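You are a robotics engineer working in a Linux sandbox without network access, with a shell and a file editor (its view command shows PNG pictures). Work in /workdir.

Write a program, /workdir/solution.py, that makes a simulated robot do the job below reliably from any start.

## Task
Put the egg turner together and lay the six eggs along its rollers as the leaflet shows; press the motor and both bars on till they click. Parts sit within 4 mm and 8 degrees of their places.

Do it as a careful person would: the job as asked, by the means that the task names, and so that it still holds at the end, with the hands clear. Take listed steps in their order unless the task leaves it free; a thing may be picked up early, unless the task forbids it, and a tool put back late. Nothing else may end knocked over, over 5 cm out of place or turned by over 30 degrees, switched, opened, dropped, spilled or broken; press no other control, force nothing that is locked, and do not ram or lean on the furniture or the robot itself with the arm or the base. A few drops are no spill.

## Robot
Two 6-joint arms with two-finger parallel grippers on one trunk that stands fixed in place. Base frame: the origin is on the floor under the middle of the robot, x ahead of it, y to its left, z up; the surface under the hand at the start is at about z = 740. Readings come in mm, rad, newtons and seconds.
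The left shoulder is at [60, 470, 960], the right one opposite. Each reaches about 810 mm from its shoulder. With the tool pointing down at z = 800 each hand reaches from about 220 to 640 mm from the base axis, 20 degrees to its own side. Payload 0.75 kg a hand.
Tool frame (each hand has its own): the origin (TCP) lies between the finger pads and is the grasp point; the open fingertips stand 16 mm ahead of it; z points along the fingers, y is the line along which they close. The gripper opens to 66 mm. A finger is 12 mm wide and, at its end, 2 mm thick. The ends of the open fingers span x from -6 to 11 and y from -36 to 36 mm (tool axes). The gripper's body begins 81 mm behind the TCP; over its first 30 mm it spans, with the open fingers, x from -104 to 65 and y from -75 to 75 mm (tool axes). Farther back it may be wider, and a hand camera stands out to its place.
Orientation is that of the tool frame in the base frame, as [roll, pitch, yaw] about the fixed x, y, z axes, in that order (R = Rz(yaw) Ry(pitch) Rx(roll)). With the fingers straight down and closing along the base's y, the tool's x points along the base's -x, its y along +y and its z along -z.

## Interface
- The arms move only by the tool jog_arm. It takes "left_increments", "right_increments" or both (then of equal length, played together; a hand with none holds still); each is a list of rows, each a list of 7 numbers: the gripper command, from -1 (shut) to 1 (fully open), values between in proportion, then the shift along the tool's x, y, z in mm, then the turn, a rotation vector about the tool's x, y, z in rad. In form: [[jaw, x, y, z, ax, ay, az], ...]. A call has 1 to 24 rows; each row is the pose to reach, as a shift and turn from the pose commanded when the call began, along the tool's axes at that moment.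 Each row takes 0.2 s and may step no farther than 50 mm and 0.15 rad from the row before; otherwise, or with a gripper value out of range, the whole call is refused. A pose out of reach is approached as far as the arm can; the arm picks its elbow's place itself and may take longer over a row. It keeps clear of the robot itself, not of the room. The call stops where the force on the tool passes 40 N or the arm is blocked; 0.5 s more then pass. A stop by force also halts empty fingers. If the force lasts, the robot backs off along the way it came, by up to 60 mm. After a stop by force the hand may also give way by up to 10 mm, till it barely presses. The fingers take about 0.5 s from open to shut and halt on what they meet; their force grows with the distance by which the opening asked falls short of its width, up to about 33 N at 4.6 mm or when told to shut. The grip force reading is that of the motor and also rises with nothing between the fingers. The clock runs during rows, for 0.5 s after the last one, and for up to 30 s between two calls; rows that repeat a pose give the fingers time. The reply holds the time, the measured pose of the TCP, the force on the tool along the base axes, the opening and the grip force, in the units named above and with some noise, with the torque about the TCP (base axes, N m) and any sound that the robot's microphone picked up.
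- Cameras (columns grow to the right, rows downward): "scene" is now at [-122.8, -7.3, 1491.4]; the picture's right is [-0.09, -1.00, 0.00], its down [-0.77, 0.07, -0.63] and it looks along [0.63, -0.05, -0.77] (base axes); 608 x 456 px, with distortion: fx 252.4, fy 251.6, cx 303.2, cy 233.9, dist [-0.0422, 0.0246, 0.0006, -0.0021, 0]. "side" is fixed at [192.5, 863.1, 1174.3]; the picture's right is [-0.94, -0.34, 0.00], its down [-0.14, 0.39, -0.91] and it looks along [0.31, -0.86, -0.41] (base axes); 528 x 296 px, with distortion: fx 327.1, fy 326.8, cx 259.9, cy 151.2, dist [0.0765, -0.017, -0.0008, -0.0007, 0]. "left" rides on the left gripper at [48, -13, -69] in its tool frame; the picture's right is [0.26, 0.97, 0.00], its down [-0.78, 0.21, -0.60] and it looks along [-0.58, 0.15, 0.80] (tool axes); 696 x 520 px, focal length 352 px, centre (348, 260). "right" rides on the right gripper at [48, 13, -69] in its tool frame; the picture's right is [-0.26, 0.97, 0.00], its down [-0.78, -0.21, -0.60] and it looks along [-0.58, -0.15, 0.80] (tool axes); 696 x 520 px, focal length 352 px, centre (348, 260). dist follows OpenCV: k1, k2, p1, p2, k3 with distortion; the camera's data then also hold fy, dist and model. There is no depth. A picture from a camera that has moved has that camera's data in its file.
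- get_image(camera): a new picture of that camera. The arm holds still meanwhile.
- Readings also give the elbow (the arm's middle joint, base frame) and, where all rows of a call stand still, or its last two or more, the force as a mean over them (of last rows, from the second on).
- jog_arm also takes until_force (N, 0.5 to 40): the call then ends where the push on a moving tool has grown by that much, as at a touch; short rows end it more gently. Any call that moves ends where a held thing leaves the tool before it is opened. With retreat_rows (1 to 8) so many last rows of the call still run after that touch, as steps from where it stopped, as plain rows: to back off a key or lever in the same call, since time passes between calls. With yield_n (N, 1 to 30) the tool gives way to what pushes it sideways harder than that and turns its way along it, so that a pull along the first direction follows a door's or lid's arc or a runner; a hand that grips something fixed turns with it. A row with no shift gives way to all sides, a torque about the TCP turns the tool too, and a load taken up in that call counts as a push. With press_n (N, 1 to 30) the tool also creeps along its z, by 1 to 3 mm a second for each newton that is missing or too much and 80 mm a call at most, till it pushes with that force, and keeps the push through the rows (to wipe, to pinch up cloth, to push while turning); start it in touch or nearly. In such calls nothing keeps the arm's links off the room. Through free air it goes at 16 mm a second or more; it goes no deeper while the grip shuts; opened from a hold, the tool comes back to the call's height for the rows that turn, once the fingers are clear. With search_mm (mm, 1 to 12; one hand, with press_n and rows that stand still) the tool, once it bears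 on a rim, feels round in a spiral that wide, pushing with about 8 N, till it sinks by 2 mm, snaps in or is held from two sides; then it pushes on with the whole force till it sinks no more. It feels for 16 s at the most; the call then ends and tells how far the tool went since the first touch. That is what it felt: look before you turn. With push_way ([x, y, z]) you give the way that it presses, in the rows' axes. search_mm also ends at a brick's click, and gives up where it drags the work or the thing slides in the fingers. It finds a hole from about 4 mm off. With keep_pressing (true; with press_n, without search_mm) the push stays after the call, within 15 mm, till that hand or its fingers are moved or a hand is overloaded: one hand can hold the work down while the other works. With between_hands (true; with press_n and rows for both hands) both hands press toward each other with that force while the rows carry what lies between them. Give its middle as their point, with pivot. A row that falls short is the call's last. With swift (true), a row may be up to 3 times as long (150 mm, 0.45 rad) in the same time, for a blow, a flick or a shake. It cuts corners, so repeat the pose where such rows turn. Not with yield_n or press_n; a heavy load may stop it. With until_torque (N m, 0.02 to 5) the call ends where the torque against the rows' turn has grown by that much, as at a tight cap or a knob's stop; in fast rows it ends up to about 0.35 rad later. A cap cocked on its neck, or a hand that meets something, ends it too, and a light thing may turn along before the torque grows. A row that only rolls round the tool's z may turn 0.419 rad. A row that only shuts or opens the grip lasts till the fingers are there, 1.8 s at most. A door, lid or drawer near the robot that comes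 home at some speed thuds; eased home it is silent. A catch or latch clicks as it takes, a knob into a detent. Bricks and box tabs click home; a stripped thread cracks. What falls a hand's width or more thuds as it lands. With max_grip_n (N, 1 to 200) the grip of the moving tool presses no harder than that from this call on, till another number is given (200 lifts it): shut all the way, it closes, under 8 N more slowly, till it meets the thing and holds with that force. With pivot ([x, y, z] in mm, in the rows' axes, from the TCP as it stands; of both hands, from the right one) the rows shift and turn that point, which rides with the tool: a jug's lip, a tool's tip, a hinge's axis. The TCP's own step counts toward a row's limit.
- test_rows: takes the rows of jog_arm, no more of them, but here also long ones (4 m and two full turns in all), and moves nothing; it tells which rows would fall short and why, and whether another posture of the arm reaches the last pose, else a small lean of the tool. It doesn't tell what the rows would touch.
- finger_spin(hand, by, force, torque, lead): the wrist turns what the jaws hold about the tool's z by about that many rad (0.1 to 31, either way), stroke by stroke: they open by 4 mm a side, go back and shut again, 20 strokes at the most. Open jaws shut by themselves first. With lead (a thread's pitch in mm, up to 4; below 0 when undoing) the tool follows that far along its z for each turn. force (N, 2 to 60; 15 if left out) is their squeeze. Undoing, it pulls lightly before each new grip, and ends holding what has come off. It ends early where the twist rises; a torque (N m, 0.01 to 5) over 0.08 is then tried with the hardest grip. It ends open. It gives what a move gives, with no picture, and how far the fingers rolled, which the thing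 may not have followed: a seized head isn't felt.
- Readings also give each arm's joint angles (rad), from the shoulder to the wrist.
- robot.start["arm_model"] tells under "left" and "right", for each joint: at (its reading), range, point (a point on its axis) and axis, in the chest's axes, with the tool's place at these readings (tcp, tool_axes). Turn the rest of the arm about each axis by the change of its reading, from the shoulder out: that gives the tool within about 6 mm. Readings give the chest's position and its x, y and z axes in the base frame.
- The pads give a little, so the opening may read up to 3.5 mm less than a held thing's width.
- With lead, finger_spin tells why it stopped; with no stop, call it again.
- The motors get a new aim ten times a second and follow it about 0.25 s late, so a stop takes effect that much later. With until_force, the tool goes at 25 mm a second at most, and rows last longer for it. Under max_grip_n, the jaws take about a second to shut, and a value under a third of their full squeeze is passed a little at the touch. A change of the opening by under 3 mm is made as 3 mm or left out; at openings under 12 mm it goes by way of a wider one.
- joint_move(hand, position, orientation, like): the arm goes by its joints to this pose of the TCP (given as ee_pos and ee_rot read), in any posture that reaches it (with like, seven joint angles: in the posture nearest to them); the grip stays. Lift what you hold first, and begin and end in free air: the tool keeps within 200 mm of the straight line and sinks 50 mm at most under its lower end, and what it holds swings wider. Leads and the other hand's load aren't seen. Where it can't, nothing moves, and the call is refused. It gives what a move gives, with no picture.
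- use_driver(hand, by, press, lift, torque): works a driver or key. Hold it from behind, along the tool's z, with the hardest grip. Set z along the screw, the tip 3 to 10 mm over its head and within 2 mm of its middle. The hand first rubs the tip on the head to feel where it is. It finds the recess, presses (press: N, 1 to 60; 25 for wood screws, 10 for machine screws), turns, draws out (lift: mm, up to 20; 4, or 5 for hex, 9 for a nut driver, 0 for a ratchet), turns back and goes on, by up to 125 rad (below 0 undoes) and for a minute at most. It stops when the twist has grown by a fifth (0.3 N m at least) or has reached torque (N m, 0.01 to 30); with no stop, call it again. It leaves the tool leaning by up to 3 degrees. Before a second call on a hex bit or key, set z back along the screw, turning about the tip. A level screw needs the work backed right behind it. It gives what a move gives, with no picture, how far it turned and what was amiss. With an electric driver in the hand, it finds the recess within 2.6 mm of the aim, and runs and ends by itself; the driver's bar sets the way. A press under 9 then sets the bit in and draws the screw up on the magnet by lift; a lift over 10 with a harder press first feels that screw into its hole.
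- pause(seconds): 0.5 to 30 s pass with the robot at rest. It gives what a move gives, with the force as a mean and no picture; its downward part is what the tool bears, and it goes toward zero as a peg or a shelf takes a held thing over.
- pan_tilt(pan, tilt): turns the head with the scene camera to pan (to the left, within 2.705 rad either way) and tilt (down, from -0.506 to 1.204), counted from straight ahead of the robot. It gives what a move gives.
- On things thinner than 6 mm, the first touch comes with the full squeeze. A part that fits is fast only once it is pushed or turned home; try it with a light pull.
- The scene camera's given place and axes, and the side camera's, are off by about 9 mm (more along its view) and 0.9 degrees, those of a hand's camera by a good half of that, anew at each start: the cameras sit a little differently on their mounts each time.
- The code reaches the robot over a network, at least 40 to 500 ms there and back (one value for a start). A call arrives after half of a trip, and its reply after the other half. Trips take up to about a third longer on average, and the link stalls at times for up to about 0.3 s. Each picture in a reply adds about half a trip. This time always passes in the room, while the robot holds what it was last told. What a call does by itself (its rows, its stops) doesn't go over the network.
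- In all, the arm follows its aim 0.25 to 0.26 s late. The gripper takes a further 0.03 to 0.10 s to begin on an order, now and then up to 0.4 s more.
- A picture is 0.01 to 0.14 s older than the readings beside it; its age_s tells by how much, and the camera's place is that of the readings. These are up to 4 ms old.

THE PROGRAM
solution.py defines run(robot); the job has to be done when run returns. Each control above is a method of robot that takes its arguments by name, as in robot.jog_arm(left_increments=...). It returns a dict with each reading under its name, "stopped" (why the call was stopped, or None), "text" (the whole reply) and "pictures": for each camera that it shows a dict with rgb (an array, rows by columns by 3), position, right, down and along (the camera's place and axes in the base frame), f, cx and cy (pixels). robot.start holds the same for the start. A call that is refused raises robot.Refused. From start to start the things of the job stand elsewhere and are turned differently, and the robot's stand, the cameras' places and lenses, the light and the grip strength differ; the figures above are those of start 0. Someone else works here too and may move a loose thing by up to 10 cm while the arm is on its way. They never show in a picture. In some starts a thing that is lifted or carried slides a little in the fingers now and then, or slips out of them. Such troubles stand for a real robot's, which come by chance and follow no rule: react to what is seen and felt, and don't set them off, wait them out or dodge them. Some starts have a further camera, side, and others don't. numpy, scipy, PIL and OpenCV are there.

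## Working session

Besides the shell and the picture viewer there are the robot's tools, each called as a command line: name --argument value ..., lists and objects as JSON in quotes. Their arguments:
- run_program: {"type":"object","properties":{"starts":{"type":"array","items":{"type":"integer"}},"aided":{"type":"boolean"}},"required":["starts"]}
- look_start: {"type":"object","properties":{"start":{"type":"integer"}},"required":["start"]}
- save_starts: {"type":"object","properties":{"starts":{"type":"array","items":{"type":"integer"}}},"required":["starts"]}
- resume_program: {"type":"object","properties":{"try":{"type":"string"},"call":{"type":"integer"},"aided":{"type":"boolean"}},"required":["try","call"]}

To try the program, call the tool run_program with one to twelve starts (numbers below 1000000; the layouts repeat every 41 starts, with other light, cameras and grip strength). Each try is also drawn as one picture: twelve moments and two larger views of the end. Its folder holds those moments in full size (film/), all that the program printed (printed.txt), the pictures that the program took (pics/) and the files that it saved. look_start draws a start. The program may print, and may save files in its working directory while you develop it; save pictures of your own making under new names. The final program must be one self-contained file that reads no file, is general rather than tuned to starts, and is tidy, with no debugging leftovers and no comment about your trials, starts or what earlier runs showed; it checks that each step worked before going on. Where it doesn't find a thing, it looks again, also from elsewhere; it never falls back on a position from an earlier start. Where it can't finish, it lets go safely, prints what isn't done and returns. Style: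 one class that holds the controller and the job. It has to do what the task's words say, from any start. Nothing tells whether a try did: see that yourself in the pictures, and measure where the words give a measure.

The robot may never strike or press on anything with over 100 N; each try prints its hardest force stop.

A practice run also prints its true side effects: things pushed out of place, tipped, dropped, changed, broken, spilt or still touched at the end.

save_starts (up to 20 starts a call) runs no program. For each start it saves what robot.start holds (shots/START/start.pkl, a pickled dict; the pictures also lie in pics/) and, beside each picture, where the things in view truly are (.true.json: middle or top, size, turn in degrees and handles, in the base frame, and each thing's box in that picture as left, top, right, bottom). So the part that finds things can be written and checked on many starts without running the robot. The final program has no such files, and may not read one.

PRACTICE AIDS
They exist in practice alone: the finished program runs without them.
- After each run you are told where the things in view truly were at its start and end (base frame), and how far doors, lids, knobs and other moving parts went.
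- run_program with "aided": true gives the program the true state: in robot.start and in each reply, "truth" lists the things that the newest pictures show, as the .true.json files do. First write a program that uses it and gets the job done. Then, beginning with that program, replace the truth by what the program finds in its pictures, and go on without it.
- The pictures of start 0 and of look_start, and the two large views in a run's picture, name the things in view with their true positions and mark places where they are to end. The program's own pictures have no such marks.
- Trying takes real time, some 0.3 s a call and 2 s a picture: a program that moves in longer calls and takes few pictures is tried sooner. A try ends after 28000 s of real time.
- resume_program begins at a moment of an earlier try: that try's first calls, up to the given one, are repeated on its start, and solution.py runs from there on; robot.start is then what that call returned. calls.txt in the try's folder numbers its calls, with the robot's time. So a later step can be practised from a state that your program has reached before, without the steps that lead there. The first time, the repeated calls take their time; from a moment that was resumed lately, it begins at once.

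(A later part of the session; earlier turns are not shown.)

```bash
cd /workdir && cat src/m_arm.py
```

```text
# ---------------------------------------------------------------- controller and job

def leaning(tilt, toward, heading):
    """Tool axes: fingers down with the camera's side toward heading, then tilted toward an azimuth."""
    return spin(np.array([np.sin(toward), -np.cos(toward), 0]) * tilt) @ spin(Z * heading) @ np.diag([1.0, -1, -1])


ATTITUDES = np.array([pose(axes=leaning(*np.radians(angles))) for angles in product(
    range(0, 46, 9), range(0, 360, 30), range(0, 360, 15)) if angles[0] or not angles[1]])
CLEAR_HEIGHT = TABLE + 125
MOST_STEPS, MOST_TROUBLES = 150, 6
STIFFNESS = np.array([300e3, 250e3, 250e3, 80e3, 80e3, 80e3])  # N mm a rad


def blind_spots(mount, opening):
    return rimmed(silhouette(fingers(round(opening)), inverse(mount), grow=4))


def sighting(view, target, found):
    """Where a camera saw the frame (target 0) or the racks (1), and how much that tells."""
    spread = np.linalg.inv(found.information) + np.diag([0.35] * 3 + [0.0015] * 3) ** 2
    return Record(arm=view.arm, read=view.read, target=target, at=inverse(view.camera) @ found.at,
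                  weight=np.linalg.cholesky(np.linalg.inv(spread)).T)


class EggTurner:
    def __init__(self, robot):
        self.robot = robot
        self.arms = [Record(hand=hand, side=np.sign(SHOULDER[hand][1]), zero=np.zeros(6), base=np.zeros(3), mount=MOUNT[hand],
                            deck=DECK, table=BROWN, sense=np.zeros(6), learned=np.zeros((2, 6)), jaw=1.0, held=None,
                            command=None, astray=True) for hand in SHOULDER]
        self.frame, self.things, self.tall = None, [], np.zeros(CELLS.shape[:2], np.float32)
        self.sounds, self.doubts, self.overviews, self.lost = "", [], 0, False
        self.take_readings(robot.start)

    # ------------------------------------------------------------ moving

    def take_readings(self, reply):
        for arm in self.arms:
            axes = Rotation.from_euler("xyz", reply[f"{arm.hand}_ee_rot"]).as_matrix()
            arm.read = backward(arm.hand, pose(reply[f"{arm.hand}_ee_pos"], axes))
            arm.opening = reply[f"{arm.hand}_grip_width"]
            arm.force = np.array(reply.get(f"{arm.hand}_mean force", reply[f"{arm.hand}_ft_force"]))

    @staticmethod
    def tool(arm):
        return pose_for(arm, arm.read)

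    def take_command(self, arm):
        """Make the commanded pose a known one by a short joint move in free air."""
        joints = arm.read - np.eye(6)[1] * 0.04
        at = forward(arm.hand, joints)
        self.take_readings(self.robot.joint_move(
            hand=arm.hand, position=at[:3, 3].tolist(), orientation=Rotation.from_matrix(at[:3, :3]).as_euler("xyz").tolist(),
            like=np.insert(joints, 2, 0).tolist()))
        arm.command, arm.astray, arm.learned = joints, False, np.zeros((2, 6))

    def play(self, arm, commands, **options):
        """Send joint commands as rows of tool poses. Returns whether they all ran."""
        rows = []
        for start, end in zip([arm.command, *commands], commands):
            end = np.clip(end, LOWEST, HIGHEST)
            start = rows[-1] if rows else start
            step = jacobian(arm.hand, (start + end) / 2) @ (end - start)
            count = int(max(np.linalg.norm(step[:3]) / 44, np.linalg.norm(step[3:]) / 0.135, np.abs(end - start).max() / 0.2))
            rows += list(np.linspace(start, end, count + 2)[1:])
        for batch in np.array_split(rows, (len(rows) + 23) // 24):
            back = inverse(forward(arm.hand, arm.command))
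            steps = [back @ forward(arm.hand, joints) for joints in batch]
            increments = [[arm.jaw, *step[:3, 3].tolist(), *turn_of(step).tolist()] for step in steps]
            reply = self.robot.jog_arm(**{f"{arm.hand}_increments": increments}, **options)
            self.take_readings(reply)
            self.sounds += reply["text"].lower()
            arm.command = batch[-1]
            if reply["stopped"] or "robot's body" in reply["text"]:
                arm.command, arm.astray = arm.read - lag(arm.hand, arm.read, np.ones(6)), True
                return False
        return True

    def follow(self, arm, path, touch=False):
        """Follow joint angles, allowing for sag and friction, and learn from where the arm comes to rest."""
        last, commands = arm.read, []

        def command_for(joints):
            share = (arm.sense + 1) / 2
            return joints - lag(arm.hand, joints, arm.sense) - share * arm.learned[1] - (1 - share) * arm.learned[0]

        arm.sense = arm.sense * [0, 1, 0, 0, 0, 0]
        sense = np.clip(arm.sense + (path[min(2, len(path) - 1)] - last) / SOFTNESS, -1, 1)
        if abs(sense[1] - arm.sense[1]) > 1:
            arm.sense = sense * [0, 1, 0, 0, 0, 0]
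            commands.append(command_for(last))
        for joints in path:
            arm.sense = np.clip(arm.sense + (joints - last) / SOFTNESS, -1, 1)
            commands.append(command_for(joints))
            last = joints
        if not self.play(arm, commands + commands[-1:]):
            self.check_grip(arm)
            raise Trouble(f"the {arm.hand} arm was stopped")
        if not touch:
            miss = np.clip(arm.read - last, -0.012, 0.012) * 0.35
            miss[1] *= abs(arm.sense[1]) > 0.9
            arm.learned = np.clip(arm.learned + miss * np.array([1 - arm.sense, 1 + arm.sense]) / 2, -0.02, 0.02)

    def glide(self, arm, target, speed=12.0, touch=False):
        """Move in a straight line, by at most speed mm a row, and slow down at the end."""
        start = self.tool(arm)
        step = offset(start, target)
        length = max(np.linalg.norm(step[:3]), 150 * np.linalg.norm(step[3:]), 0.01)
        left = [0.0]
        while left[-1] + min(speed, 1.2 + 0.5 * left[-1]) < length:
            left.append(left[-1] + min(speed, 1.2 + 0.5 * left[-1]))
        path = joints_for(arm, np.array([nudged(start, step * (1 - rest / length)) for rest in left[::-1]]))
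        if np.isnan(path).any():
            raise Trouble(f"the {arm.hand} arm cannot reach that far")
        self.follow(arm, path, touch)

    def travel(self, arm, target):
        """Swing through free air to a pose, never sinking below the straight line."""
        start, end = arm.read, joints_for(arm, target)
        count = int(np.abs(end - start) @ [14, 10, 8, 5, 5, 6]) + 3
        shares = np.linspace(0, 1, count + 1)[1:]
        shares = 0.4 * shares + 0.6 * (1 - np.cos(np.pi * shares)) / 2
        path = []
        for share, height in zip(shares, np.interp(shares, (0, 1), (self.tool(arm)[2, 3], target[2, 3]))):
            joints = start + (end - start) * share
            at = pose_for(arm, joints)
            raised = joints_for(arm, shifted(at, Z * max(height - at[2, 3], 0)))
            path.append(joints if np.isnan(raised).any() else raised)
        arm.learned *= 0.8
        self.follow(arm, path)

    def rise(self, arm, height):
        """Lift straight up, drawing in toward the shoulder where the arm is too short for that."""
        now = self.tool(arm)
        if now[2, 3] < height - 5:
            self.glide(arm, self.above(arm, now, height), speed=20)

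    def above(self, arm, at, height):
        at = shifted(at, Z * max(height - at[2, 3], 0))
        inward = unit((SHOULDER[arm.hand] - at[:3, 3]) * [1, 1, 0])
        for _ in range(60):
            if joints_for(arm, at)[2] > 0.4:
                break
            at = shifted(at, inward * 3)
        return at

    def ground(self, *without):
        return ground_of(self.tall, self.things, *without, *(arm.held.thing for arm in self.arms if arm.held))

    def bulk(self, arm):
        """Points on the gripper and on what it holds, in the tool's axes."""
        finger = np.r_[FINGER_END[::3], FINGER_REST] + Y * arm.opening / 2
        load = [apply(arm.held.at, arm.held.thing.kind.skin)] if arm.held else []
        return np.concatenate([BODY, finger, finger * [1, -1, 1], *load])

    def swing(self, arm, target, height):
        """Go to a pose at no less than a height on the way, and over the top of all that is known."""
        target = self.above(arm, target, 0)
        poses = np.array([pose_for(arm, joints) for joints in np.linspace(arm.read, joints_for(arm, target), 50)])
        height = max(height, (poses[:, 2, 3] + lift(self.ground(), poses, self.bulk(arm), 8, 8, arm.deck + 8)).max())
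        self.rise(arm, max(height, CLEAR_HEIGHT * arm.astray))
        if arm.astray:
            self.take_command(arm)
        self.travel(arm, self.above(arm, target, height))
        if target[2, 3] < height - 1:
            self.glide(arm, target, speed=20)

    def go(self, arm, target):
        self.park(self.arms[arm is self.arms[0]])
        self.swing(arm, target, CLEAR_HEIGHT * (np.linalg.norm((target - self.tool(arm))[:2, 3]) > 70))

    def park(self, arm):
        rest = pose((300, arm.side * 500, TABLE + 250), leaning(0, 0, np.pi))
        if np.linalg.norm(self.tool(arm)[:3, 3] - rest[:3, 3]) > 60:
            self.swing(arm, rest, CLEAR_HEIGHT)

    def line_up(self, arm, target, points, tolerance):
        """Come down toward a pose in short stages, till points on the tool rest close enough to their plumb lines."""
        for attempt in range(10):
            height = (4.5, 3, 1.5, 0)[attempt % 4]
            if attempt and height == 4.5:
                self.glide(arm, shifted(target, Z * 10))
            self.glide(arm, shifted(target, Z * height))
            misses = (apply(self.tool(arm), points) - apply(target, points))[:, :2]
            if np.linalg.norm(misses, axis=1).max() < tolerance * (1 + attempt / 8):
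                break

    def lower(self, arm, target):
        """Go straight down to a pose. Returns how far the tool stays above it."""
        self.glide(arm, target, speed=5, touch=True)
        if 0.7 < self.tool(arm)[2, 3] - target[2, 3] < 5:
            self.glide(arm, shifted(target, Z * (target[2, 3] - self.tool(arm)[2, 3])), touch=True)
        return self.tool(arm)[2, 3] - target[2, 3]

    def set_jaws(self, arm, opening, force=200):
        arm.jaw = float(2 * min(opening, FULL_OPENING) / FULL_OPENING - 1)
        if not (self.play(arm, [arm.command], max_grip_n=force) or opening and self.play(arm, [arm.command] * 4)):
            raise Trouble(f"the {arm.hand} fingers were stopped")

    # ------------------------------------------------------------ looking

    def look(self, arm):
        picture = self.robot.get_image(camera=arm.hand)["pictures"][arm.hand]
        axes = Rotation.from_matrix(np.c_[picture["right"], picture["down"], picture["along"]]).as_matrix()
        arm.read = backward(arm.hand, pose(picture["position"], axes) @ inverse(MOUNT[arm.hand]))
        if arm.held:
            arm.held.thing.at = self.tool(arm) @ arm.held.at
        return Record(rgb=picture["rgb"], camera=self.tool(arm) @ arm.mount, blocked=blind_spots(arm.mount, arm.opening),
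                      arm=arm, read=arm.read, table=arm.table)

    def vantage(self, arm, target, away, wish):
        """A tool pose near the wished attitude from which the target shows above the fingers."""
        spot = apply(arm.mount, unit(np.array([0, -0.42, 1])) * away)
        tools = ATTITUDES.copy()
        tools[:, :3, 3] = target - ATTITUDES[:, :3, :3] @ spot
        tools[:, 2, 3] = np.maximum(tools[:, 2, 3], CLEAR_HEIGHT)
        cost = strain(arm, tools) + 3 * (3 - np.einsum("nij,ij->n", tools[:, :3, :3], wish))
        if not np.isfinite(cost.min()):
            nearer = target + 20 * unit((SHOULDER[arm.hand] - target) * [1, 1, 0])
            return self.vantage(arm, nearer, away, wish)
        return tools[cost.argmin()]

    # ------------------------------------------------------------ calibration

    def calibrate_mount(self, arm, views):
        """Find how the camera sits on the gripper from where it sees the open fingers."""
        model, found = fingers(round(arm.opening)), []
        loose = (5, 5, 6, 0.006, 0.006, 0.006)
        for view in views:
            bare = Record(rgb=view.rgb, camera=MOUNT[arm.hand], blocked=rimmed(np.zeros_like(view.blocked)))
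            starts = [np.eye(4), *(pose(way * 7) for way in (X, -X, Z, -Z))] if not found else [found[-1].at]
            tries = [fit(model, start, [bare], loose, (40, 20, 10), colour="finger", prior=np.eye(4)).at
                     for start in starts] + starts
            best = max((fit(model, at, [bare], loose, (10, 5, 3), prior=np.eye(4)) for at in tries), key=lambda r: r.score)
            if best.score > 0.8:
                found.append(best)
        if found:
            arm.mount = inverse(screw(np.median([offset(np.eye(4), r.at) for r in found], 0))) @ MOUNT[arm.hand]
        return bool(found)

    @staticmethod
    def find_frame(view, near=None):
        """Fit the frame to a picture from afar, starting at its yellow patch and at an earlier guess."""
        starts = [] if near is None else [near]
        for patch in blobs(view, "yellow", 6000)[:1]:
            corners = on_plane(view, cv2.convexHull(patch.astype(np.float32))[:, 0], TABLE + 15)
            starts.append(pose([*(corners.min(0) + corners.max(0))[:2] / 2, TABLE]))
        results = [Record(score=0, at=near)]
        for start in starts:
            rough = fit(FRAME, start, [view], (25, 25, 15, 0.1, 0.1, 0.1), (80, 60, 40, 20, 10), colour="yellow")
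            results.append(fit(FRAME, rough.at, [view], (10, 10, 10, 0.05, 0.05, 0.05), (8, 4, 3)))
        return max(results, key=lambda r: r.score)

    def solve_arms(self, sightings):
        """Find the joints' zero errors, the arms' own places and those of frame and racks from all sightings of these."""
        def adopt(values):
            for arm, own in zip(self.arms, values[:18].reshape(2, 9)):
                arm.zero, arm.base = own[:6], own[6:]
            return [pose((x, y, TABLE), spin(Z * yaw)) for x, y, yaw in values[18:].reshape(2, 3)]

        def misses(values):
            targets, out = adopt(values), [(values - start) / doubt]
            for seen in sightings:
                camera = pose_for(seen.arm, seen.read) @ seen.arm.mount
                out.append(seen.weight @ offset(targets[seen.target], camera @ seen.at))
            return np.concatenate(out)

        start = np.r_[np.zeros(18), np.tile([*self.frame[:2, 3], 0], 2)]
        doubt = np.r_[np.tile([0.05] * 6 + [6, 3, 2.5], 2), np.tile([200, 200, 0.03], 2)]
        guess = np.r_[np.ravel([(*arm.zero, *arm.base) for arm in self.arms]), start[18:]]
        return adopt(least_squares(misses, guess, loss="soft_l1", x_scale="jac").x)

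    def calibrate(self):
        """Let each hand look at the frame from several sides, and correct its readings by what it sees."""
        sightings, views = [], []
        for arm in self.arms:
            self.take_command(arm)
        for arm in self.arms[::-1]:
            side, first, known = arm.side, len(views), len(sightings)
            for shift in (0, 150, -150):
                self.go(arm, self.vantage(arm, np.array([470, side * 40 + shift, TABLE]), 340, leaning(0, 0, side * 1.9)))
                views.append(self.look(arm))
                if self.calibrate_mount(arm, views[first:]):
                    self.correct(views[-1:])
                found = self.find_frame(views[-1], self.frame)
                if found.at is not None:
                    self.frame = self.frame if sightings else pose((*found.at[:2, 3], TABLE))
                    break
            else:
                raise Trouble("the frame is not to be seen")
            stations = ((330, 0, 0, 110), (300, 20, -60, 180), (230, 20, 0, 45), (200, 25, -100, 120),
                        (210, 0, 0, 200), (190, 30, -20, 150), (280, 10, 0, 70), (260, 10, -60, 150))
            for away, tilt, toward, heading in stations:
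                wish = leaning(*np.radians([tilt, side * toward, side * heading]))
                self.go(arm, self.vantage(arm, self.frame[:3, 3] + Y * side * (330 - away) / 3, away, wish))
                views.append(self.look(arm))
                found = self.find_frame(views[-1], self.frame)
                if found.score > 0.68:
                    sightings.append(sighting(views[-1], 0, found))
                    self.frame = self.solve_arms(sightings)[0]
                if len(sightings) == known + 5:
                    break
            if len(sightings) < known + 3 or not self.calibrate_mount(arm, views[first:]):
                raise Trouble(f"the {arm.hand} camera could not be calibrated")
            self.frame = self.solve_arms(sightings)[0]
        return views

    @staticmethod
    def correct(views):
        """Give earlier pictures the camera's place as it is now known."""
        for view in views:
            view.camera = pose_for(view.arm, view.read) @ view.arm.mount
            view.blocked = blind_spots(view.arm.mount, FULL_OPENING)

    def set_up(self):
        """Calibrate on the frame and then on the racks too, which lie to both sides, and map what stands on the table."""
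        close, wide = self.calibrate(), self.overview()
        frame = thing_of(FRAME_KIND, self.frame)
        holders = search(HOLDERS_KIND, 1, wide, [frame], np.ones(CELLS.shape[:2], bool))
        if not holders:
            raise Trouble("the racks are not to be seen")
        fixtures = [frame, *holders]
        for reaches in ((12, 6, 3, 3), (5, 3, 3)):
            self.correct(close + wide)
            sightings = []
            for view, (target, thing) in product(close + wide, enumerate(fixtures)):
                found = fit(thing.kind.model, thing.at, [view], (8, 8, 8, 0.02, 0.02, 0.02), reaches)
                found = fit(thing.kind.model, found.at, [view], (30, 30, 30, 0.1, 0.1, 0.1), (3, 3))
                if found.score > 0.68 and found.count > 200:
                    sightings.append(sighting(view, target, found))
            frame.at, holders[0].at = self.solve_arms(sightings)
        self.correct(wide)
        for arm in self.arms:
            before_deck = pose((230, self.frame[1, 3] + 150 * arm.side, TABLE + 25), leaning(0, 0, arm.side * np.pi / 2))
            off = offset(forward(arm.hand, joints_for(arm, before_deck)), before_deck)
            arm.deck = DECK + np.maximum(off[[0, 2]], -4) + [3, 1]
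        self.frame, self.things, self.tall = frame.at, fixtures, tall_things(wide, frame.at[0, 3] + 170)
        self.find_parts(wide)
```

```bash
cd /workdir && sed -n 1,230p src/n_job.py
```

```text
    # ------------------------------------------------------------ keeping track of things

    def parts(self, own):
        return [thing for thing in self.things if thing.kind is own]

    def others(self, thing):
        return near([other for other in self.things if other is not thing], thing.kind, thing.at)

    def set_frame(self, at):
        """Move the frame, and all that is seated in it."""
        frame = self.things[0]
        at = pose((*at[:2, 3], TABLE), along(at[:3, 0] * [1, 1, 0]))
        change = at @ inverse(frame.at)
        for thing in self.things:
            if thing.seat is not None:
                thing.at = change @ thing.at
        frame.at = self.frame = at

    def see_frame(self, view, slack=6):
        """Check on the frame. Returns False only where enough of it should show and it is not there."""
        others = self.others(self.things[0])
        close = fit(FRAME, self.frame, [view], (0.5, 0.5, 0.4, 0.001, 0.001, 0.002), (5, 3, 3), others)
        if close.count > 100 and close.score < 0.85:
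            moved = refit(FRAME_KIND, self.frame, [view], others, (slack, slack, 0.1), (0.001, 0.001, slack / 300))
            if moved.count > 100 and moved.score > max(close.score + 0.14, 0.75):
                self.set_frame(moved.at)
                return True
        if close.score > 0.7:
            self.set_frame(nudged(self.frame, offset(self.frame, close.at) * close.count / (close.count + 400)))
        return close.score > 0.55 or close.count <= 100

    def see_part(self, thing, views, slack):
        """Refit a part. Its depth and tilt in a picture are least certain, so prefer a pose in which it would rest."""
        own, before, others = thing.kind, thing.at, self.others(thing)
        free = refit_part(own, before, views, others, slack)
        seen = free.score > 0.6 and free.count >= 20
        if seen:
            at = upturned(own, free.at)
            ray = views[-1].camera[:3, 3] - at[:3, 3]
            for rest in self.resting(thing, at):
                start = pose(at[:3, 3] + ray * (rest[2, 3] - at[2, 3]) / max(ray[2], 50), rest[:3, :3])
                result = fit(own.model, start, views, (3, 3, 0.1, 0.003, 0.003, 0.1), (5, 3, 3), others)
                if result.score > free.score - 0.07:
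                    at = upturned(own, result.at)
                    break
            if own.long:
                lengthwise = free.at if shows_ends(own, at, views[-1]) else before
                at = shifted(at, at[:3, 1] * (at[:3, 1] @ (lengthwise - at)[:3, 3]))
            thing.at, thing.seat = at, seat_of(own, at, self.frame)
        return self.see_idler_seat(thing, before, views[-1]) or seen if own is IDLER else seen

    def see_idler_seat(self, thing, near_to, view):
        """A gear's teeth give edges everywhere, so tell by its colour whether it lies in a seat."""
        alike = [other.at for other in self.parts(IDLER) if other is not thing]
        for k, seat in enumerate(IDLER.seats):
            if np.linalg.norm((self.frame @ seat - near_to)[:3, 3]) < 14 and fills(IDLER, self.frame @ seat, view, alike):
                thing.at, thing.seat = thing.at if thing.seat == k else self.frame @ seat, k
                return True
        thing.seat = None
        return False

    def resting(self, thing, at):
        """The poses near a given one in which a part would be borne by a seat, or by what is under it."""
        own, poses = thing.kind, []
        tilts = [at] if own is EGG else [settled(own, at), at]
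        for seat in own.seats:
            if np.linalg.norm((self.frame @ seat - at)[:3, 3]) < 9:
                poses += [shifted(tilts[0], Z * (self.frame @ seat - at)[2, 3])]
        ground = self.ground(thing)
        for tilt in tilts:
            shaken = np.array([shifted(tilt, (x, y, 0)) for x, y in product((-2, -1, 0, 1, 2), repeat=2)])
            rise = lift(ground, shaken, own.skin, 0).min()
            if abs(rise) < 7:
                poses.append(shifted(tilt, Z * rise))
        return poses

    def recognise(self, thing, view):
        """Make sure, from close by, which way round a part lies."""
        own, middle = thing.kind, apply(thing.at, thing.kind.middle)
        guesses = [thing.at, pose(middle) @ HALF_TURN @ pose(-middle) @ thing.at]
        if len(lying(own)) < 30:
            poses = np.array([shifted(at, middle * [1, 1, 0]) for at in lying(own)])
            rises = lift(self.ground(thing), poses, own.skin, 0)
            guesses += [shifted(at, Z * rise) for at, rise in zip(poses, rises) if rise < 15]
        others = self.others(thing)
        rival, known = identify(own, guesses, [view], others), refit_part(own, thing.at, [view], others, 6)
        if rival.score > max(merit(own, known) + 0.03, 0.6):
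            thing.at = upturned(own, rival.at)
        return self.see_part(thing, [view], 6)

    def see_around(self, thing, view):
        """Bring what lies round a part up to date."""
        def within(other, reach):
            points = apply(inverse(other.at) @ thing.at, thing.kind.skin[::9])
            return distance(other.kind.model.solids, points, reach).min() < reach

        if within(self.things[0], 50):
            self.see_frame(view)
        for other in self.things[2:]:
            if other is not thing and other.seat is None and within(other, 35):
                self.see_part(other, [view], 4)

    def see_held(self, arm, view):
        """Refit what a hand holds; it can slide between the pads and turn about their closing line."""
        held, tool = arm.held, self.tool(arm)
        own, before, pad = held.thing.kind, held.thing.at, pose(PAD - Z * 4)
        result = refit(own, before, [view], (), (3, 0.5, 2), (0.01, 0.01, 0.01), tool[:3, :3])
        slides = [(0, 0, 0)] if result.score > 0.8 else product((-6, 0, 6), (0, 6), (-0.3, -0.15, 0, 0.15, 0.3))
        for x, z, turn in slides:
            start = tool @ pad @ screw(np.array([x, 0, z, 0, turn, 0])) @ inverse(pad) @ held.at
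            other = fit(own.model, start, [view], (4, 0.5, 4, 0.02, 0.1, 0.02), (16, 8, 4, 3), axes=tool[:3, :3])
            if other.count >= 20 and other.score > result.score + (0.2 if own is EGG else 0.06):
                result = other
        if result.score > 0.55:
            at = result.at
            if own.long:  # a bar's end shows at too flat an angle for more than a comparison with the first look
                slid = at[:3, 1] @ (at - before)[:3, 3]
                held.bias = slid if held.bias is None else held.bias
                at = shifted(at, -at[:3, 1] * (held.bias if abs(slid - held.bias) > 2 else slid))
            held.thing.at, held.at = at, inverse(tool) @ at

    def see_egg(self, thing, views):
        """Tell from two pictures how an egg is pitched and which end is the pointed one."""
        others = self.others(thing)
        thing.at = pointed(true_axis(EGG, thing.at, views, others), views, others)
        thing.seat = seat_of(EGG, thing.at, self.frame)

    def look_across(self, arm, thing, view):
        """Take a second picture of a part, from the side of its length that tells the most."""
        across = np.arctan2(thing.at[1, 0], thing.at[0, 0]) + np.pi / 2
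        tools = [self.vantage(arm, thing.at[:3, 3], 190, leaning(0.5, toward, toward + np.pi + aside))
                 for toward in (across, across + np.pi) for aside in (-1.2, 0, 1.2)]

        def shown(tool):
            rays = [unit(thing.at[:3, 3] - camera[:3, 3]) for camera in (view.camera, tool @ arm.mount)]
            return abs(np.cross(*rays) @ thing.at[:3, 0]) - 0.1 * strain(arm, tool)

        self.go(arm, max(tools, key=shown))
        return self.look(arm)

    def inspect(self):
        """Look at the frame from both sides and check all that has been laid into it and is not yet held in."""
        closed = any(thing.seat is not None for thing in self.parts(GEAR_BAR))
        laid = [thing for thing in self.things if thing.seat is not None and not thing.pressed
                and not (closed and thing.kind in (IDLER, ROLLER))]
        views = []
        for arm in self.arms:
            self.set_jaws(arm, FULL_OPENING)
            self.go(arm, self.vantage(arm, apply(self.frame, Z * 30), 270, leaning(0.35, -arm.side * 1.5, arm.side * 1.6)))
            views.append(self.look(arm))
            if not self.see_frame(views[-1], 12):
                return False
        for thing in laid:
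            before = thing.at, thing.seat
            for view in views:
                thing.at, thing.seat = before
                if self.see_part(thing, [view], 3) and thing.seat is not None:
                    break
            else:
                thing.seat = None
            if thing.kind is EGG and thing.seat is not None:
                self.see_egg(thing, views)
        return True

    def overview(self):
        """Pictures that look down on the whole table, each time from other places."""
        ahead, aside, away = ((35, 0, 370), (110, 60, 320), (-50, 30, 320))[self.overviews % 3]
        self.overviews += 1
        views = []
        spots = [self.frame[:3, 3] + [ahead, 120 * k - aside, 0] for k in range(-4, 6)]
        for arm in self.arms:
            self.set_jaws(arm, FULL_OPENING)
            for spot in sorted((spot for spot in spots if arm.side * spot[1] > -70), key=lambda spot: arm.side * spot[1]):
                self.go(arm, self.vantage(arm, spot, away, leaning(0.25, arm.side * np.pi / 2, arm.side * np.pi / 2)))
                views.append(self.look(arm))
                views[-1].table = table_colour(views[-1])
            arm.table = np.median([view.table for view in views if view.arm is arm], 0)
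        return views

    def allowed(self):
        """The places on the table where a part may lie."""
        x, y = self.things[1].at[:2, 3]
        return (self.tall == 0) & (CELLS[..., 0] > x + TABLE_EDGE - 12) & (np.abs(CELLS[..., 1] - y) < 680)

    def find_parts(self, views):
        """Find every part that is not yet seated, looking again from elsewhere for any that does not show."""
        self.things = self.things[:2] + [thing for thing in self.things[2:] if thing.seat is not None]
        for attempt in range(3):
            missing = [own for own in (GEAR_BAR, FRONT_BAR, ROLLER, EGG, IDLER, MOTOR, THERMOMETER)
                       if len(self.parts(own)) < len(own.seats)]
            views = self.overview() if attempt and missing else views
            for own in missing:
                self.things += search(own, len(own.seats) - len(self.parts(own)), views, self.things, self.allowed())

    def survey(self):
        """Find everything anew that may have moved."""
        if not self.inspect():
            for found in search(FRAME_KIND, 1, self.overview(), [], self.allowed()):
                self.set_frame(found.at)
            if not self.inspect():
                raise Lost("the frame is not to be seen")
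        self.find_parts(self.overview())

    # ------------------------------------------------------------ taking and setting down

    def draw_up(self, arm, by):
        now = self.tool(arm)
        self.glide(arm, self.above(arm, now, now[2, 3] + by), speed=8)

    def size_up(self, move):
        """Look at a part from above, and plan its move anew by what shows."""
        arm, thing, own, tool = move.arm, move.thing, move.thing.kind, move.pick.tool
        self.set_jaws(arm, FULL_OPENING)
        if own.long:
            heading = np.arctan2(tool[1, 0], tool[0, 0])
            hover = self.vantage(arm, thing.at[:3, 3] + 70 * unit(tool[:3, 0] * [1, 1, 0]), 290, leaning(0, 0, heading))
        else:
            hover = tool @ pose(Z * -55)
            hover = shifted(hover, Z * max(headroom(self.ground(), arm, hover[None], FULL_OPENING, 8, 8)[0] + 20, 0))
        self.go(arm, hover)
        view = self.look(arm)
        self.see_around(thing, view)
        if not self.recognise(thing, view):
            raise Lost(f"the {own.name} is not where it was")
        if own is EGG:
            self.see_egg(thing, [view, self.look_across(arm, thing, view)])
        ground = self.ground(thing)
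        goal = move.goal if move.seat is None else self.frame @ own.seats[move.seat]
        return view, best_move(thing, picks_of(own, thing.at, ground, [arm]), places_of(own, goal, ground, [arm]),
```

```bash
cd /workdir && sed -n 231,450p src/n_job.py; cat src/z_run.py
```

```text
                               goal, move.seat)

    def pick(self, planned):
        """Take a part. Returns False where a close look shows that the move has to be planned anew."""
        arm, thing, own, seat = planned.arm, planned.thing, planned.thing.kind, planned.thing.seat
        first, move = self.size_up(planned)
        if move.cost > min(FEASIBLE, planned.cost + 2 * EASY) or thing.seat not in (None, seat):
            return False
        thing.tried[move.grasp] += 2
        grip, before = inverse(thing.at) @ move.pick.tool, thing.at
        clear, *gaps, wide = (headroom(self.ground(), arm, move.pick.tool[None], gap, 4, 4)[0] for gap in (0, 20, 40, FULL_OPENING))
        clear = max(gap for gap in (clear, *gaps) if gap < clear + 40)
        if wide > clear + 7:
            self.set_jaws(arm, move.pick.opening)
        self.swing(arm, shifted(move.pick.tool, Z * (clear + 9)), 0)
        same_way = np.linalg.norm(offset(planned.pick.tool, move.pick.tool)[3:]) < 0.5 and not own.long
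        if not self.see_part(thing, [first] * bool(same_way) + [self.look(arm)], 2):
            raise Lost(f"the {own.name} is not where it was")
        tool = nudged(before, misfit(own, before, thing.at)) @ grip
        self.set_jaws(arm, move.pick.opening)
        for _ in range(2):
            self.line_up(arm, shifted(tool, Z * clear), PAD[None], 1.0)
            if self.lower(arm, tool) < 3:
                break
        else:
            raise Trouble(f"the fingers met something beside the {own.name}")
        miss = offset(np.eye(4), inverse(tool) @ self.tool(arm)) * [1, 0, 1, 0, 1, 0]
        self.set_jaws(arm, 0, own.force)
        if not -4.5 < arm.opening - own.grasps[move.grasp].width < 2.5:
            self.set_jaws(arm, move.pick.opening)
            raise Trouble(f"the {own.name} is not in the fingers")
        arm.held = Record(thing=thing, at=inverse(grip @ screw(miss)), width=arm.opening, origin=thing.at, bias=None)
        thing.seat = None
        if own.long:
            self.see_held(arm, self.look(arm))
        self.draw_up(arm, own.engage + 15)
        return True

    def ways_down(self, arm, goal, ground):
        """How to have the tool so that what it holds is at a goal."""
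        own, grasp = arm.held.thing.kind, Record(at=inverse(arm.held.at), width=arm.held.width)
        return approaches(own, goal, arm, ground, [grasp], (own.least_drop, own.most_drop))[0]

    def way_down(self, arm, goal):
        way = self.ways_down(arm, goal, self.ground())
        if way.cost > FEASIBLE:
            raise Trouble(f"the {arm.held.thing.kind.name} cannot be set down as it is held")
        return way

    def take_aim(self, arm, at_frame):
        """Check on what a hand holds, and on the frame if that is where it goes."""
        self.check_grip(arm)
        view = self.look(arm)
        self.see_held(arm, view)
        if at_frame and not (self.see_frame(view) or self.see_frame(view, 15)):
            raise Lost("the frame is not where it was")

    def check_grip(self, arm):
        if arm.held and arm.opening < arm.held.width / 2:
            thing, arm.held = arm.held.thing, None
            self.things.remove(thing)
            raise Lost(f"the {thing.kind.name} slipped out of the fingers")

    def place(self, arm, goal, seat=None):
        """Set down what a hand holds. Where it lands on a rim, lift it, look, and try a little to the side."""
        thing, own, at_frame = arm.held.thing, arm.held.thing.kind, seat is not None
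        spot = own.seats[seat] if at_frame else inverse(self.frame) @ goal
        for attempt, aside in enumerate(own.asides):
            if attempt % 3 == 0:
                self.go(arm, shifted(self.way_down(arm, self.frame @ spot).tool, Z * (own.engage + (90 if attempt else 35))))
                self.take_aim(arm, at_frame)
            way = self.way_down(arm, self.frame @ spot)
            spot = inverse(self.frame) @ way.tool @ arm.held.at
            self.swing(arm, shifted(way.tool, Z * (own.engage + 9)), 0)
            self.take_aim(arm, at_frame)
            aim = self.frame @ shifted(spot, (*aside, 0))
            tool = aim @ inverse(arm.held.at)
            self.line_up(arm, shifted(tool, Z * (own.engage + 1)), apply(arm.held.at, own.skin), 0.7)
            self.sounds = ""
            if self.lower(arm, shifted(tool, Z * way.lift)) < (own.leeway if at_frame else 8):
                break
            self.glide(arm, shifted(tool, Z * (own.engage + 9)), speed=8)
        else:
            raise Trouble(f"the {own.name} does not go into its place")
        self.check_grip(arm)
        self.set_jaws(arm, way.opening)
        arm.held, thing.at = None, upturned(own, self.frame @ spot)
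        thing.pressed = own.clicks and at_frame and self.clicked()
        self.draw_up(arm, 60 - way.lift)
        if headroom(self.ground(), arm, self.tool(arm)[None], FULL_OPENING, 4, 4)[0] < 0:
            self.set_jaws(arm, FULL_OPENING)
        view = self.look(arm)
        if at_frame:
            self.see_frame(view)
        if not (self.see_part(thing, [view], 4) and (thing.seat is not None) == at_frame or self.recognise(thing, view)):
            raise Lost(f"the {own.name} did not stay where it was put")

    def put_aside(self, arm):
        """Set down what a hand holds on a free spot, or else where it came from."""
        ground = self.ground()
        spots = [*free_spots(arm.held.thing, ground, self.things[1].at, [{arm: 0}]), Record(at=arm.held.origin, cost=4)]
        self.place(arm, min(spots, key=lambda spot: spot.cost + self.ways_down(arm, spot.at, ground).cost).at)

    def clicked(self):
        return "snap" in self.sounds or "click" in self.sounds

    def push_down(self, thing, point):
        """Push on a point of a part with the shut fingertips, harder and harder. Returns whether it clicked."""
        spot = apply(thing.at, point)
        tools = ATTITUDES.copy()
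        tools[:, :3, 3] = spot - tools[:, :3, :3] @ PAD
        costs = [wobble(arm, tools) + (np.arccos(-tools[:, 2, 2]) / 0.4) ** 2
                 + 10 * np.maximum(headroom(self.ground(), arm, tools, 0, 2, 8) - 4, 0) for arm in self.arms]
        side, k = np.unravel_index(np.argmin(costs), np.shape(costs))
        arm = self.arms[side]
        self.set_jaws(arm, FULL_OPENING)
        self.go(arm, shifted(tools[k], Z * 35))
        if not self.see_frame(self.look(arm)):
            raise Lost("the frame is not where it was")
        tool = shifted(tools[k], apply(thing.at, point) - spot)
        self.set_jaws(arm, 0)
        self.line_up(arm, shifted(tool, Z * 4), PAD[None], 1.5)
        self.sounds = ""
        self.lower(arm, tool)
        start, rates = arm.command, jacobian(arm.hand, arm.read + arm.zero)[2]
        for force in range(4, 45, 4):
            if self.clicked() or not self.play(arm, [start - rates * force / STIFFNESS] * 2):
                break
        if not arm.astray:
            self.play(arm, [start])
        self.draw_up(arm, 50)
        return self.clicked()

    def press(self, thing):
        """Press a part home: in its middle, and if it does not click there, toward its ends too."""
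        half, top = thing.kind.model.corners[:, 1:].max(0)
        if not any(self.push_down(thing, np.array([0, share * half, top])) for share in (0, 0.6, -0.6)):
            if not self.inspect() or thing.seat is None:
                raise Lost(f"the {thing.kind.name} has left its place")
            self.doubts.append(f"the {thing.kind.name} is in its place and was pressed hard, but no click was heard")
        thing.pressed = True

    # ------------------------------------------------------------ the job

    def filled(self, own):
        return {thing.seat for thing in self.parts(own) if thing.seat is not None and (thing.pressed or not own.clicks)}

    def undone(self):
        """The kinds of part that are not all in place, in the leaflet's order."""
        return [own for own in KINDS if len(self.filled(own)) < len(own.seats)]

    def advance(self, own):
        """Do the next thing for a kind of part, and check the frame once the kind is complete."""
        proud = [thing for thing in self.parts(own) if own.clicks and thing.seat is not None]
        if proud:
            self.press(proud[0])
        else:
            move = plan(own, self.things, self.tall, self.arms)
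            if move is None:
                raise Lost(f"no {own.name} is seen that can be reached")
            if self.pick(move):
                self.place(move.arm, move.goal, move.seat)
        if own not in self.undone() and not self.inspect():
            raise Lost("the frame is not where it was")

    def free_hands(self):
        """Get both hands clear of the work and empty."""
        for arm in self.arms:
            if arm.astray or arm.held:
                self.rise(arm, CLEAR_HEIGHT)
            self.check_grip(arm)
            if arm.held:
                self.put_aside(arm)

    def let_go(self, arm):
        """Lower whatever a hand still holds onto what is under it, and take the hand away."""
        if arm.held:
            now = self.tool(arm)
            self.lower(arm, shifted(now, Z * lift(self.ground(), now[None], self.bulk(arm), 2, 1, arm.deck)[0]))
            self.set_jaws(arm, arm.held.width + 12)
            arm.held = None
        self.park(arm)

    def attempt(self, step, *arguments):
        """Carry out a step. Returns what went wrong, if anything did."""
        try:
            step(*arguments)
        except (Trouble, self.robot.Refused, ValueError) as trouble:
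            print(f"Trouble: {trouble}")
            return trouble
        return None

    def next_step(self):
        if not self.things:
            self.set_up()
        self.free_hands()
        if self.lost:
            self.survey()
            self.lost = False
        if self.undone():
            self.advance(self.undone()[0])

    def work(self):
        troubles, best = 0, 0
        for _ in range(MOST_STEPS):
            trouble = self.attempt(self.next_step)
            self.lost = self.lost or isinstance(trouble, (Lost, ValueError))
            done = sum(len(self.filled(own)) for own in KINDS)
            troubles, best = (troubles if done <= best else 0) + (trouble is not None), max(best, done)
            if troubles > MOST_TROUBLES or not (self.undone() or self.lost):
                break
        self.attempt(self.free_hands)
        for arm in self.arms:
            self.attempt(self.let_go, arm)
        for doubt in self.doubts:
            print(f"Not sure: {doubt}")
        print("Not done: " + ", ".join(own.name for own in self.undone()) if self.undone() else "Done.")


def run(robot):
    EggTurner(robot).work()
```

```bash
cd /workdir && cat rv.py ov.py st.py why.py pt.py sm.py lg.sh x_short.py ed.py
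```

```text
from dv import *
from ld import show,gam
import sys
ALL={k.name:k for k in (*KINDS,FRAME_KIND,HOLDERS_KIND)}
def load(run):
    D=pickle.load(open(f'runs/{run}/data.pkl','rb'));return D
def view(D,n):
    d=D['views'][n]
    if 'v' not in d:
        d['v']=make_view(cv2.imdecode(d['rgb'],1),d['camera'],blind_spots(d['mount'],d['opening']));d['v'].hand=d['hand'];d['v'].n=n;d['v'].table=d.get('table',BROWN)
    return d['v']
def fitim(D,k,s=None,crop=400,at=None):
    f=D['fits'][k];v=view(D,f['views'][-1]);own=ALL[f['kind']];at=f['at'] if at is None else at
    size=np.linalg.norm(own.model.corners-own.middle,axis=1).max()*2.4*352/np.linalg.norm(v.camera[:3,3]-at[:3,3])
    s=s or float(np.clip(crop/size,crop/520,3))
    return label(draw(v,[(own.model,at)],s,.7,crop,[(ALL[n].model,p) for n,p in f['others']]),'F%d V%d %.2f'%(k,f['views'][-1],f['score']))
if __name__=='__main__':
    D=load(sys.argv[1]);ims=[]
    for a in sys.argv[2:]:
        if a[0]=='V': ims.append(label(gam(view(D,int(a[1:])).rgb),a))
        else: ims.append(fitim(D,int(a[1:])))
    show(ims,'a',2 if any(a[0]=='V' for a in sys.argv[2:]) else 4)
from rv import *
# ov.py RUN V.. : overlay of frame + all things on views, large
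D=load(sys.argv[1]);ims=[]
for a in sys.argv[2:]:
    n=int(a);v=view(D,n)
    fs=[f for f in D['fits'] if f['views'][-1]==n]
    items=[(ALL[f['kind']].model,f['at']) for f in fs if f['count']>0]
    ims.append(label(draw(v,items,1.3,.7,None,[(ALL[k].model,p) for f in fs[-1:] for k,p in f['others']]),'V%d'%n))
show(ims,'a',2)
import sys,pickle,numpy as np
from lib import *
np.set_printoptions(precision=1,suppress=True,linewidth=200)
ALL={k.name:k for k in (*KINDS,FRAME_KIND,HOLDERS_KIND)}
def state(run,call):
    d=pickle.load(open(f'/workdir/runs/{run}/state{call}.pkl','rb'))
    things=[]
    for t in d['things']:
        n=thing_of(ALL[t['kind']],t['at']); vars(n).update({k:v for k,v in t.items() if k!='kind' and not (k=='tried' and len(v)!=len(n.tried))}); things.append(n)
    return Record(things=things,**d['st'],arms=d['arms'])
if __name__=='__main__':
    s=state(*sys.argv[1:3])
    for t in s.things: print(t.kind.name,t.at[:3,3],t.at[:3,0].round(2).tolist(),t.seat,t.pressed)
    print('tall',s.tall.max(), (s.tall>0).sum())
from st import *
import sys
def desc(t): return 't%d/%d'%(np.degrees(np.arccos(-t[2,2])),np.degrees(np.arcsin(abs(t[2,1]))))
run,call,name=sys.argv[1:4]
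s=state(run,call);own=[k for k in KINDS if k.name.startswith(name)][0]
print('frame',s.frame[:3,3])
for t in s.things:
    if t.kind is own:
        print(t.at[:3,3],t.at[:3,0].round(2).tolist(),t.seat)
        if t.seat is None:
            g=Ground(s.tall,[o for o in s.things if o is not t])
            print('   near',[(o.kind.name,o.at[:3,3].round().tolist()) for o in s.things if o is not t and np.linalg.norm((o.at-t.at)[:2,3])<90])
            for h in HANDS:
                p=approaches(own,t.at,h,g,own.grasps);k=np.argmin([x.cost for x in p]);print('   pick',h,k,'%.1f'%p[k].cost,desc(p[k].tool),'l%.1f'%p[k].lift, 'n',sum(x.cost<60 for x in p))
                for j,seat in enumerate(own.seats):
                    if all(o.seat!=j for o in s.things if o.kind is own):
                        p=approaches(own,s.frame@seat,h,g,own.grasps,(own.least_drop,own.most_drop));k=np.argmin([x.cost for x in p]);print('      place',j,k,'%.1f'%p[k].cost,desc(p[k].tool),'l%.1f'%p[k].lift,'n',sum(x.cost<60 for x in p))
from dv import *
import sys,lib
ALL={k.name:k for k in (*KINDS,FRAME_KIND,HOLDERS_KIND)}
def desc(t): return 't%d/%d'%(np.degrees(np.arccos(-t[2,2])),np.degrees(np.arcsin(abs(t[2,1]))))
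def sim(things,tall):
    frame,holders=things[0].at,things[1].at
    for own in KINDS:
        for n in range(14):
            if sum(t.kind is own and t.seat is not None for t in things)==len(own.seats): break
            t0=time.time();m=plan(own,things,frame,holders,tall)
            if m is None: print('  ',own.name,'NONE',[t.at[:3,3].round() for t in things if t.kind is own and t.seat is None]);break
            seat=[k for k,s in enumerate(own.seats) if np.allclose(frame@s,m.goal)]
            print('   %s %s%s %s->%s g%d c%.1f pick[%.1f %s o%d] place[%.1f %s o%d l%.1f] %.1fs'%(own.name[:5],m.hand[0],'*' if m.thing.seat is not None else '',m.thing.at[:2,3].round(),seat or m.goal[:2,3].round(),m.grasp,m.cost,m.pick.cost,desc(m.pick.tool),m.pick.opening,m.place.cost,desc(m.place.tool),m.place.opening,m.place.lift,time.time()-t0))
            m.thing.at=m.goal;m.thing.seat=seat[0] if seat else None
if __name__=='__main__':
  for s in sys.argv[1:]:
    T,tall=pickle.load(open(f'v/scene{s}.pkl','rb'));things=[thing_of(ALL[n],a) for n,a in T]
    print('start',s,things[0].at[:3,3]);sim(things,tall)
# sm.py RUNPREFIX : one-screen summary of runs
import sys,glob,re,pickle,numpy as np
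for d in sorted(glob.glob(f'/workdir/runs/{sys.argv[1]}*'),key=lambda d:int(d.split('start')[1])):
    L=open(d+'/log.txt').read().split('\n');out=[];last=''
    for l in L:
        l=l.strip()
        m=re.match(r'PLAN at call (\d+) ([a-z ]+) (None|move\((\w)\w+ .* c([\d.]+) pick)',l)
        if m: out.append(f' {m[1]}:{m[2][:2]}'+(f'{m[4].upper()}{float(m[5]):.0f}' if m[4] else '-NONE'));last=''
        elif l.startswith('-> ') and prev_lower and re.match(r'-> -?[\d.]+$',l):
            if float(l[3:])>3: out.append('^%.0f'%float(l[3:]))
        elif l.startswith('push_down'): out.append('P')
        elif 'heard' in l and l.startswith('#'): out.append('<'+re.search(r'heard:? *([^|]{0,25})',l)[1].strip()+'>')
        elif l.startswith('!!') and l!=last: out.append(' ['+l[3:]+']');last=l
        elif l.startswith('Traceback'): out.append(' CRASH')
        if l.startswith('lower'): prev_lower=True
        elif l.startswith('->') or l.startswith('PLAN') or l.startswith('set_up'): prev_lower=False
    print(d.split('/')[-1],''.join(out))
#!/bin/bash
# lg.sh run [from-plan-call [to-plan-call]] : compact log
f=runs/$1/log.txt
if [ -n "$2" ]; then sed -n "/PLAN at call $2 /,/PLAN at call ${3:-xx} /p" $f; else cat $f; fi | sed 's/^ *//' | awk -v Q="$Q" '
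/^#/ { if ($0 ~ /(stop|heard|left the|block|short|hand)/ || J) print; next}
/^set_jaws/ {J=0; if ($3=="0") J=1; next}
/^(glide|travel)/ {J=0; g=$1; next}
/^miss/ {if (Q=="") printf "%s %s; ", substr(g,1,1), $0; next}
/^(see_|-> True|look|pick |place |recognise|take_command)/ {J=0; next}
/^!!/ {if (last==$0) next; last=$0}
/^line_up/ {if (Q!="") next}
/^lower/ {printf "lower "; next}
/^refit/ {if (Q=="2") next}
{J=0; print}' | sed 's/miss //g; s/  */ /g; s/\[ /[/g; s/^refit //' | cut -c1-${W:-230}
MOST_STEPS = 3
def sub(path, old, new):
    path='/workdir/'+path; s=open(path).read(); assert s.count(old)==1,(path,old[:60],s.count(old)); open(path,'w').write(s.replace(old,new))
def cut(path, start, end, new):
    path='/workdir/'+path; s=open(path).read(); assert s.count(start)==1,(path,start,s.count(start)); a=s.index(start); b=s.index(end,a+1) if end else len(s); open(path,'w').write(s[:a]+new+s[b:])
```

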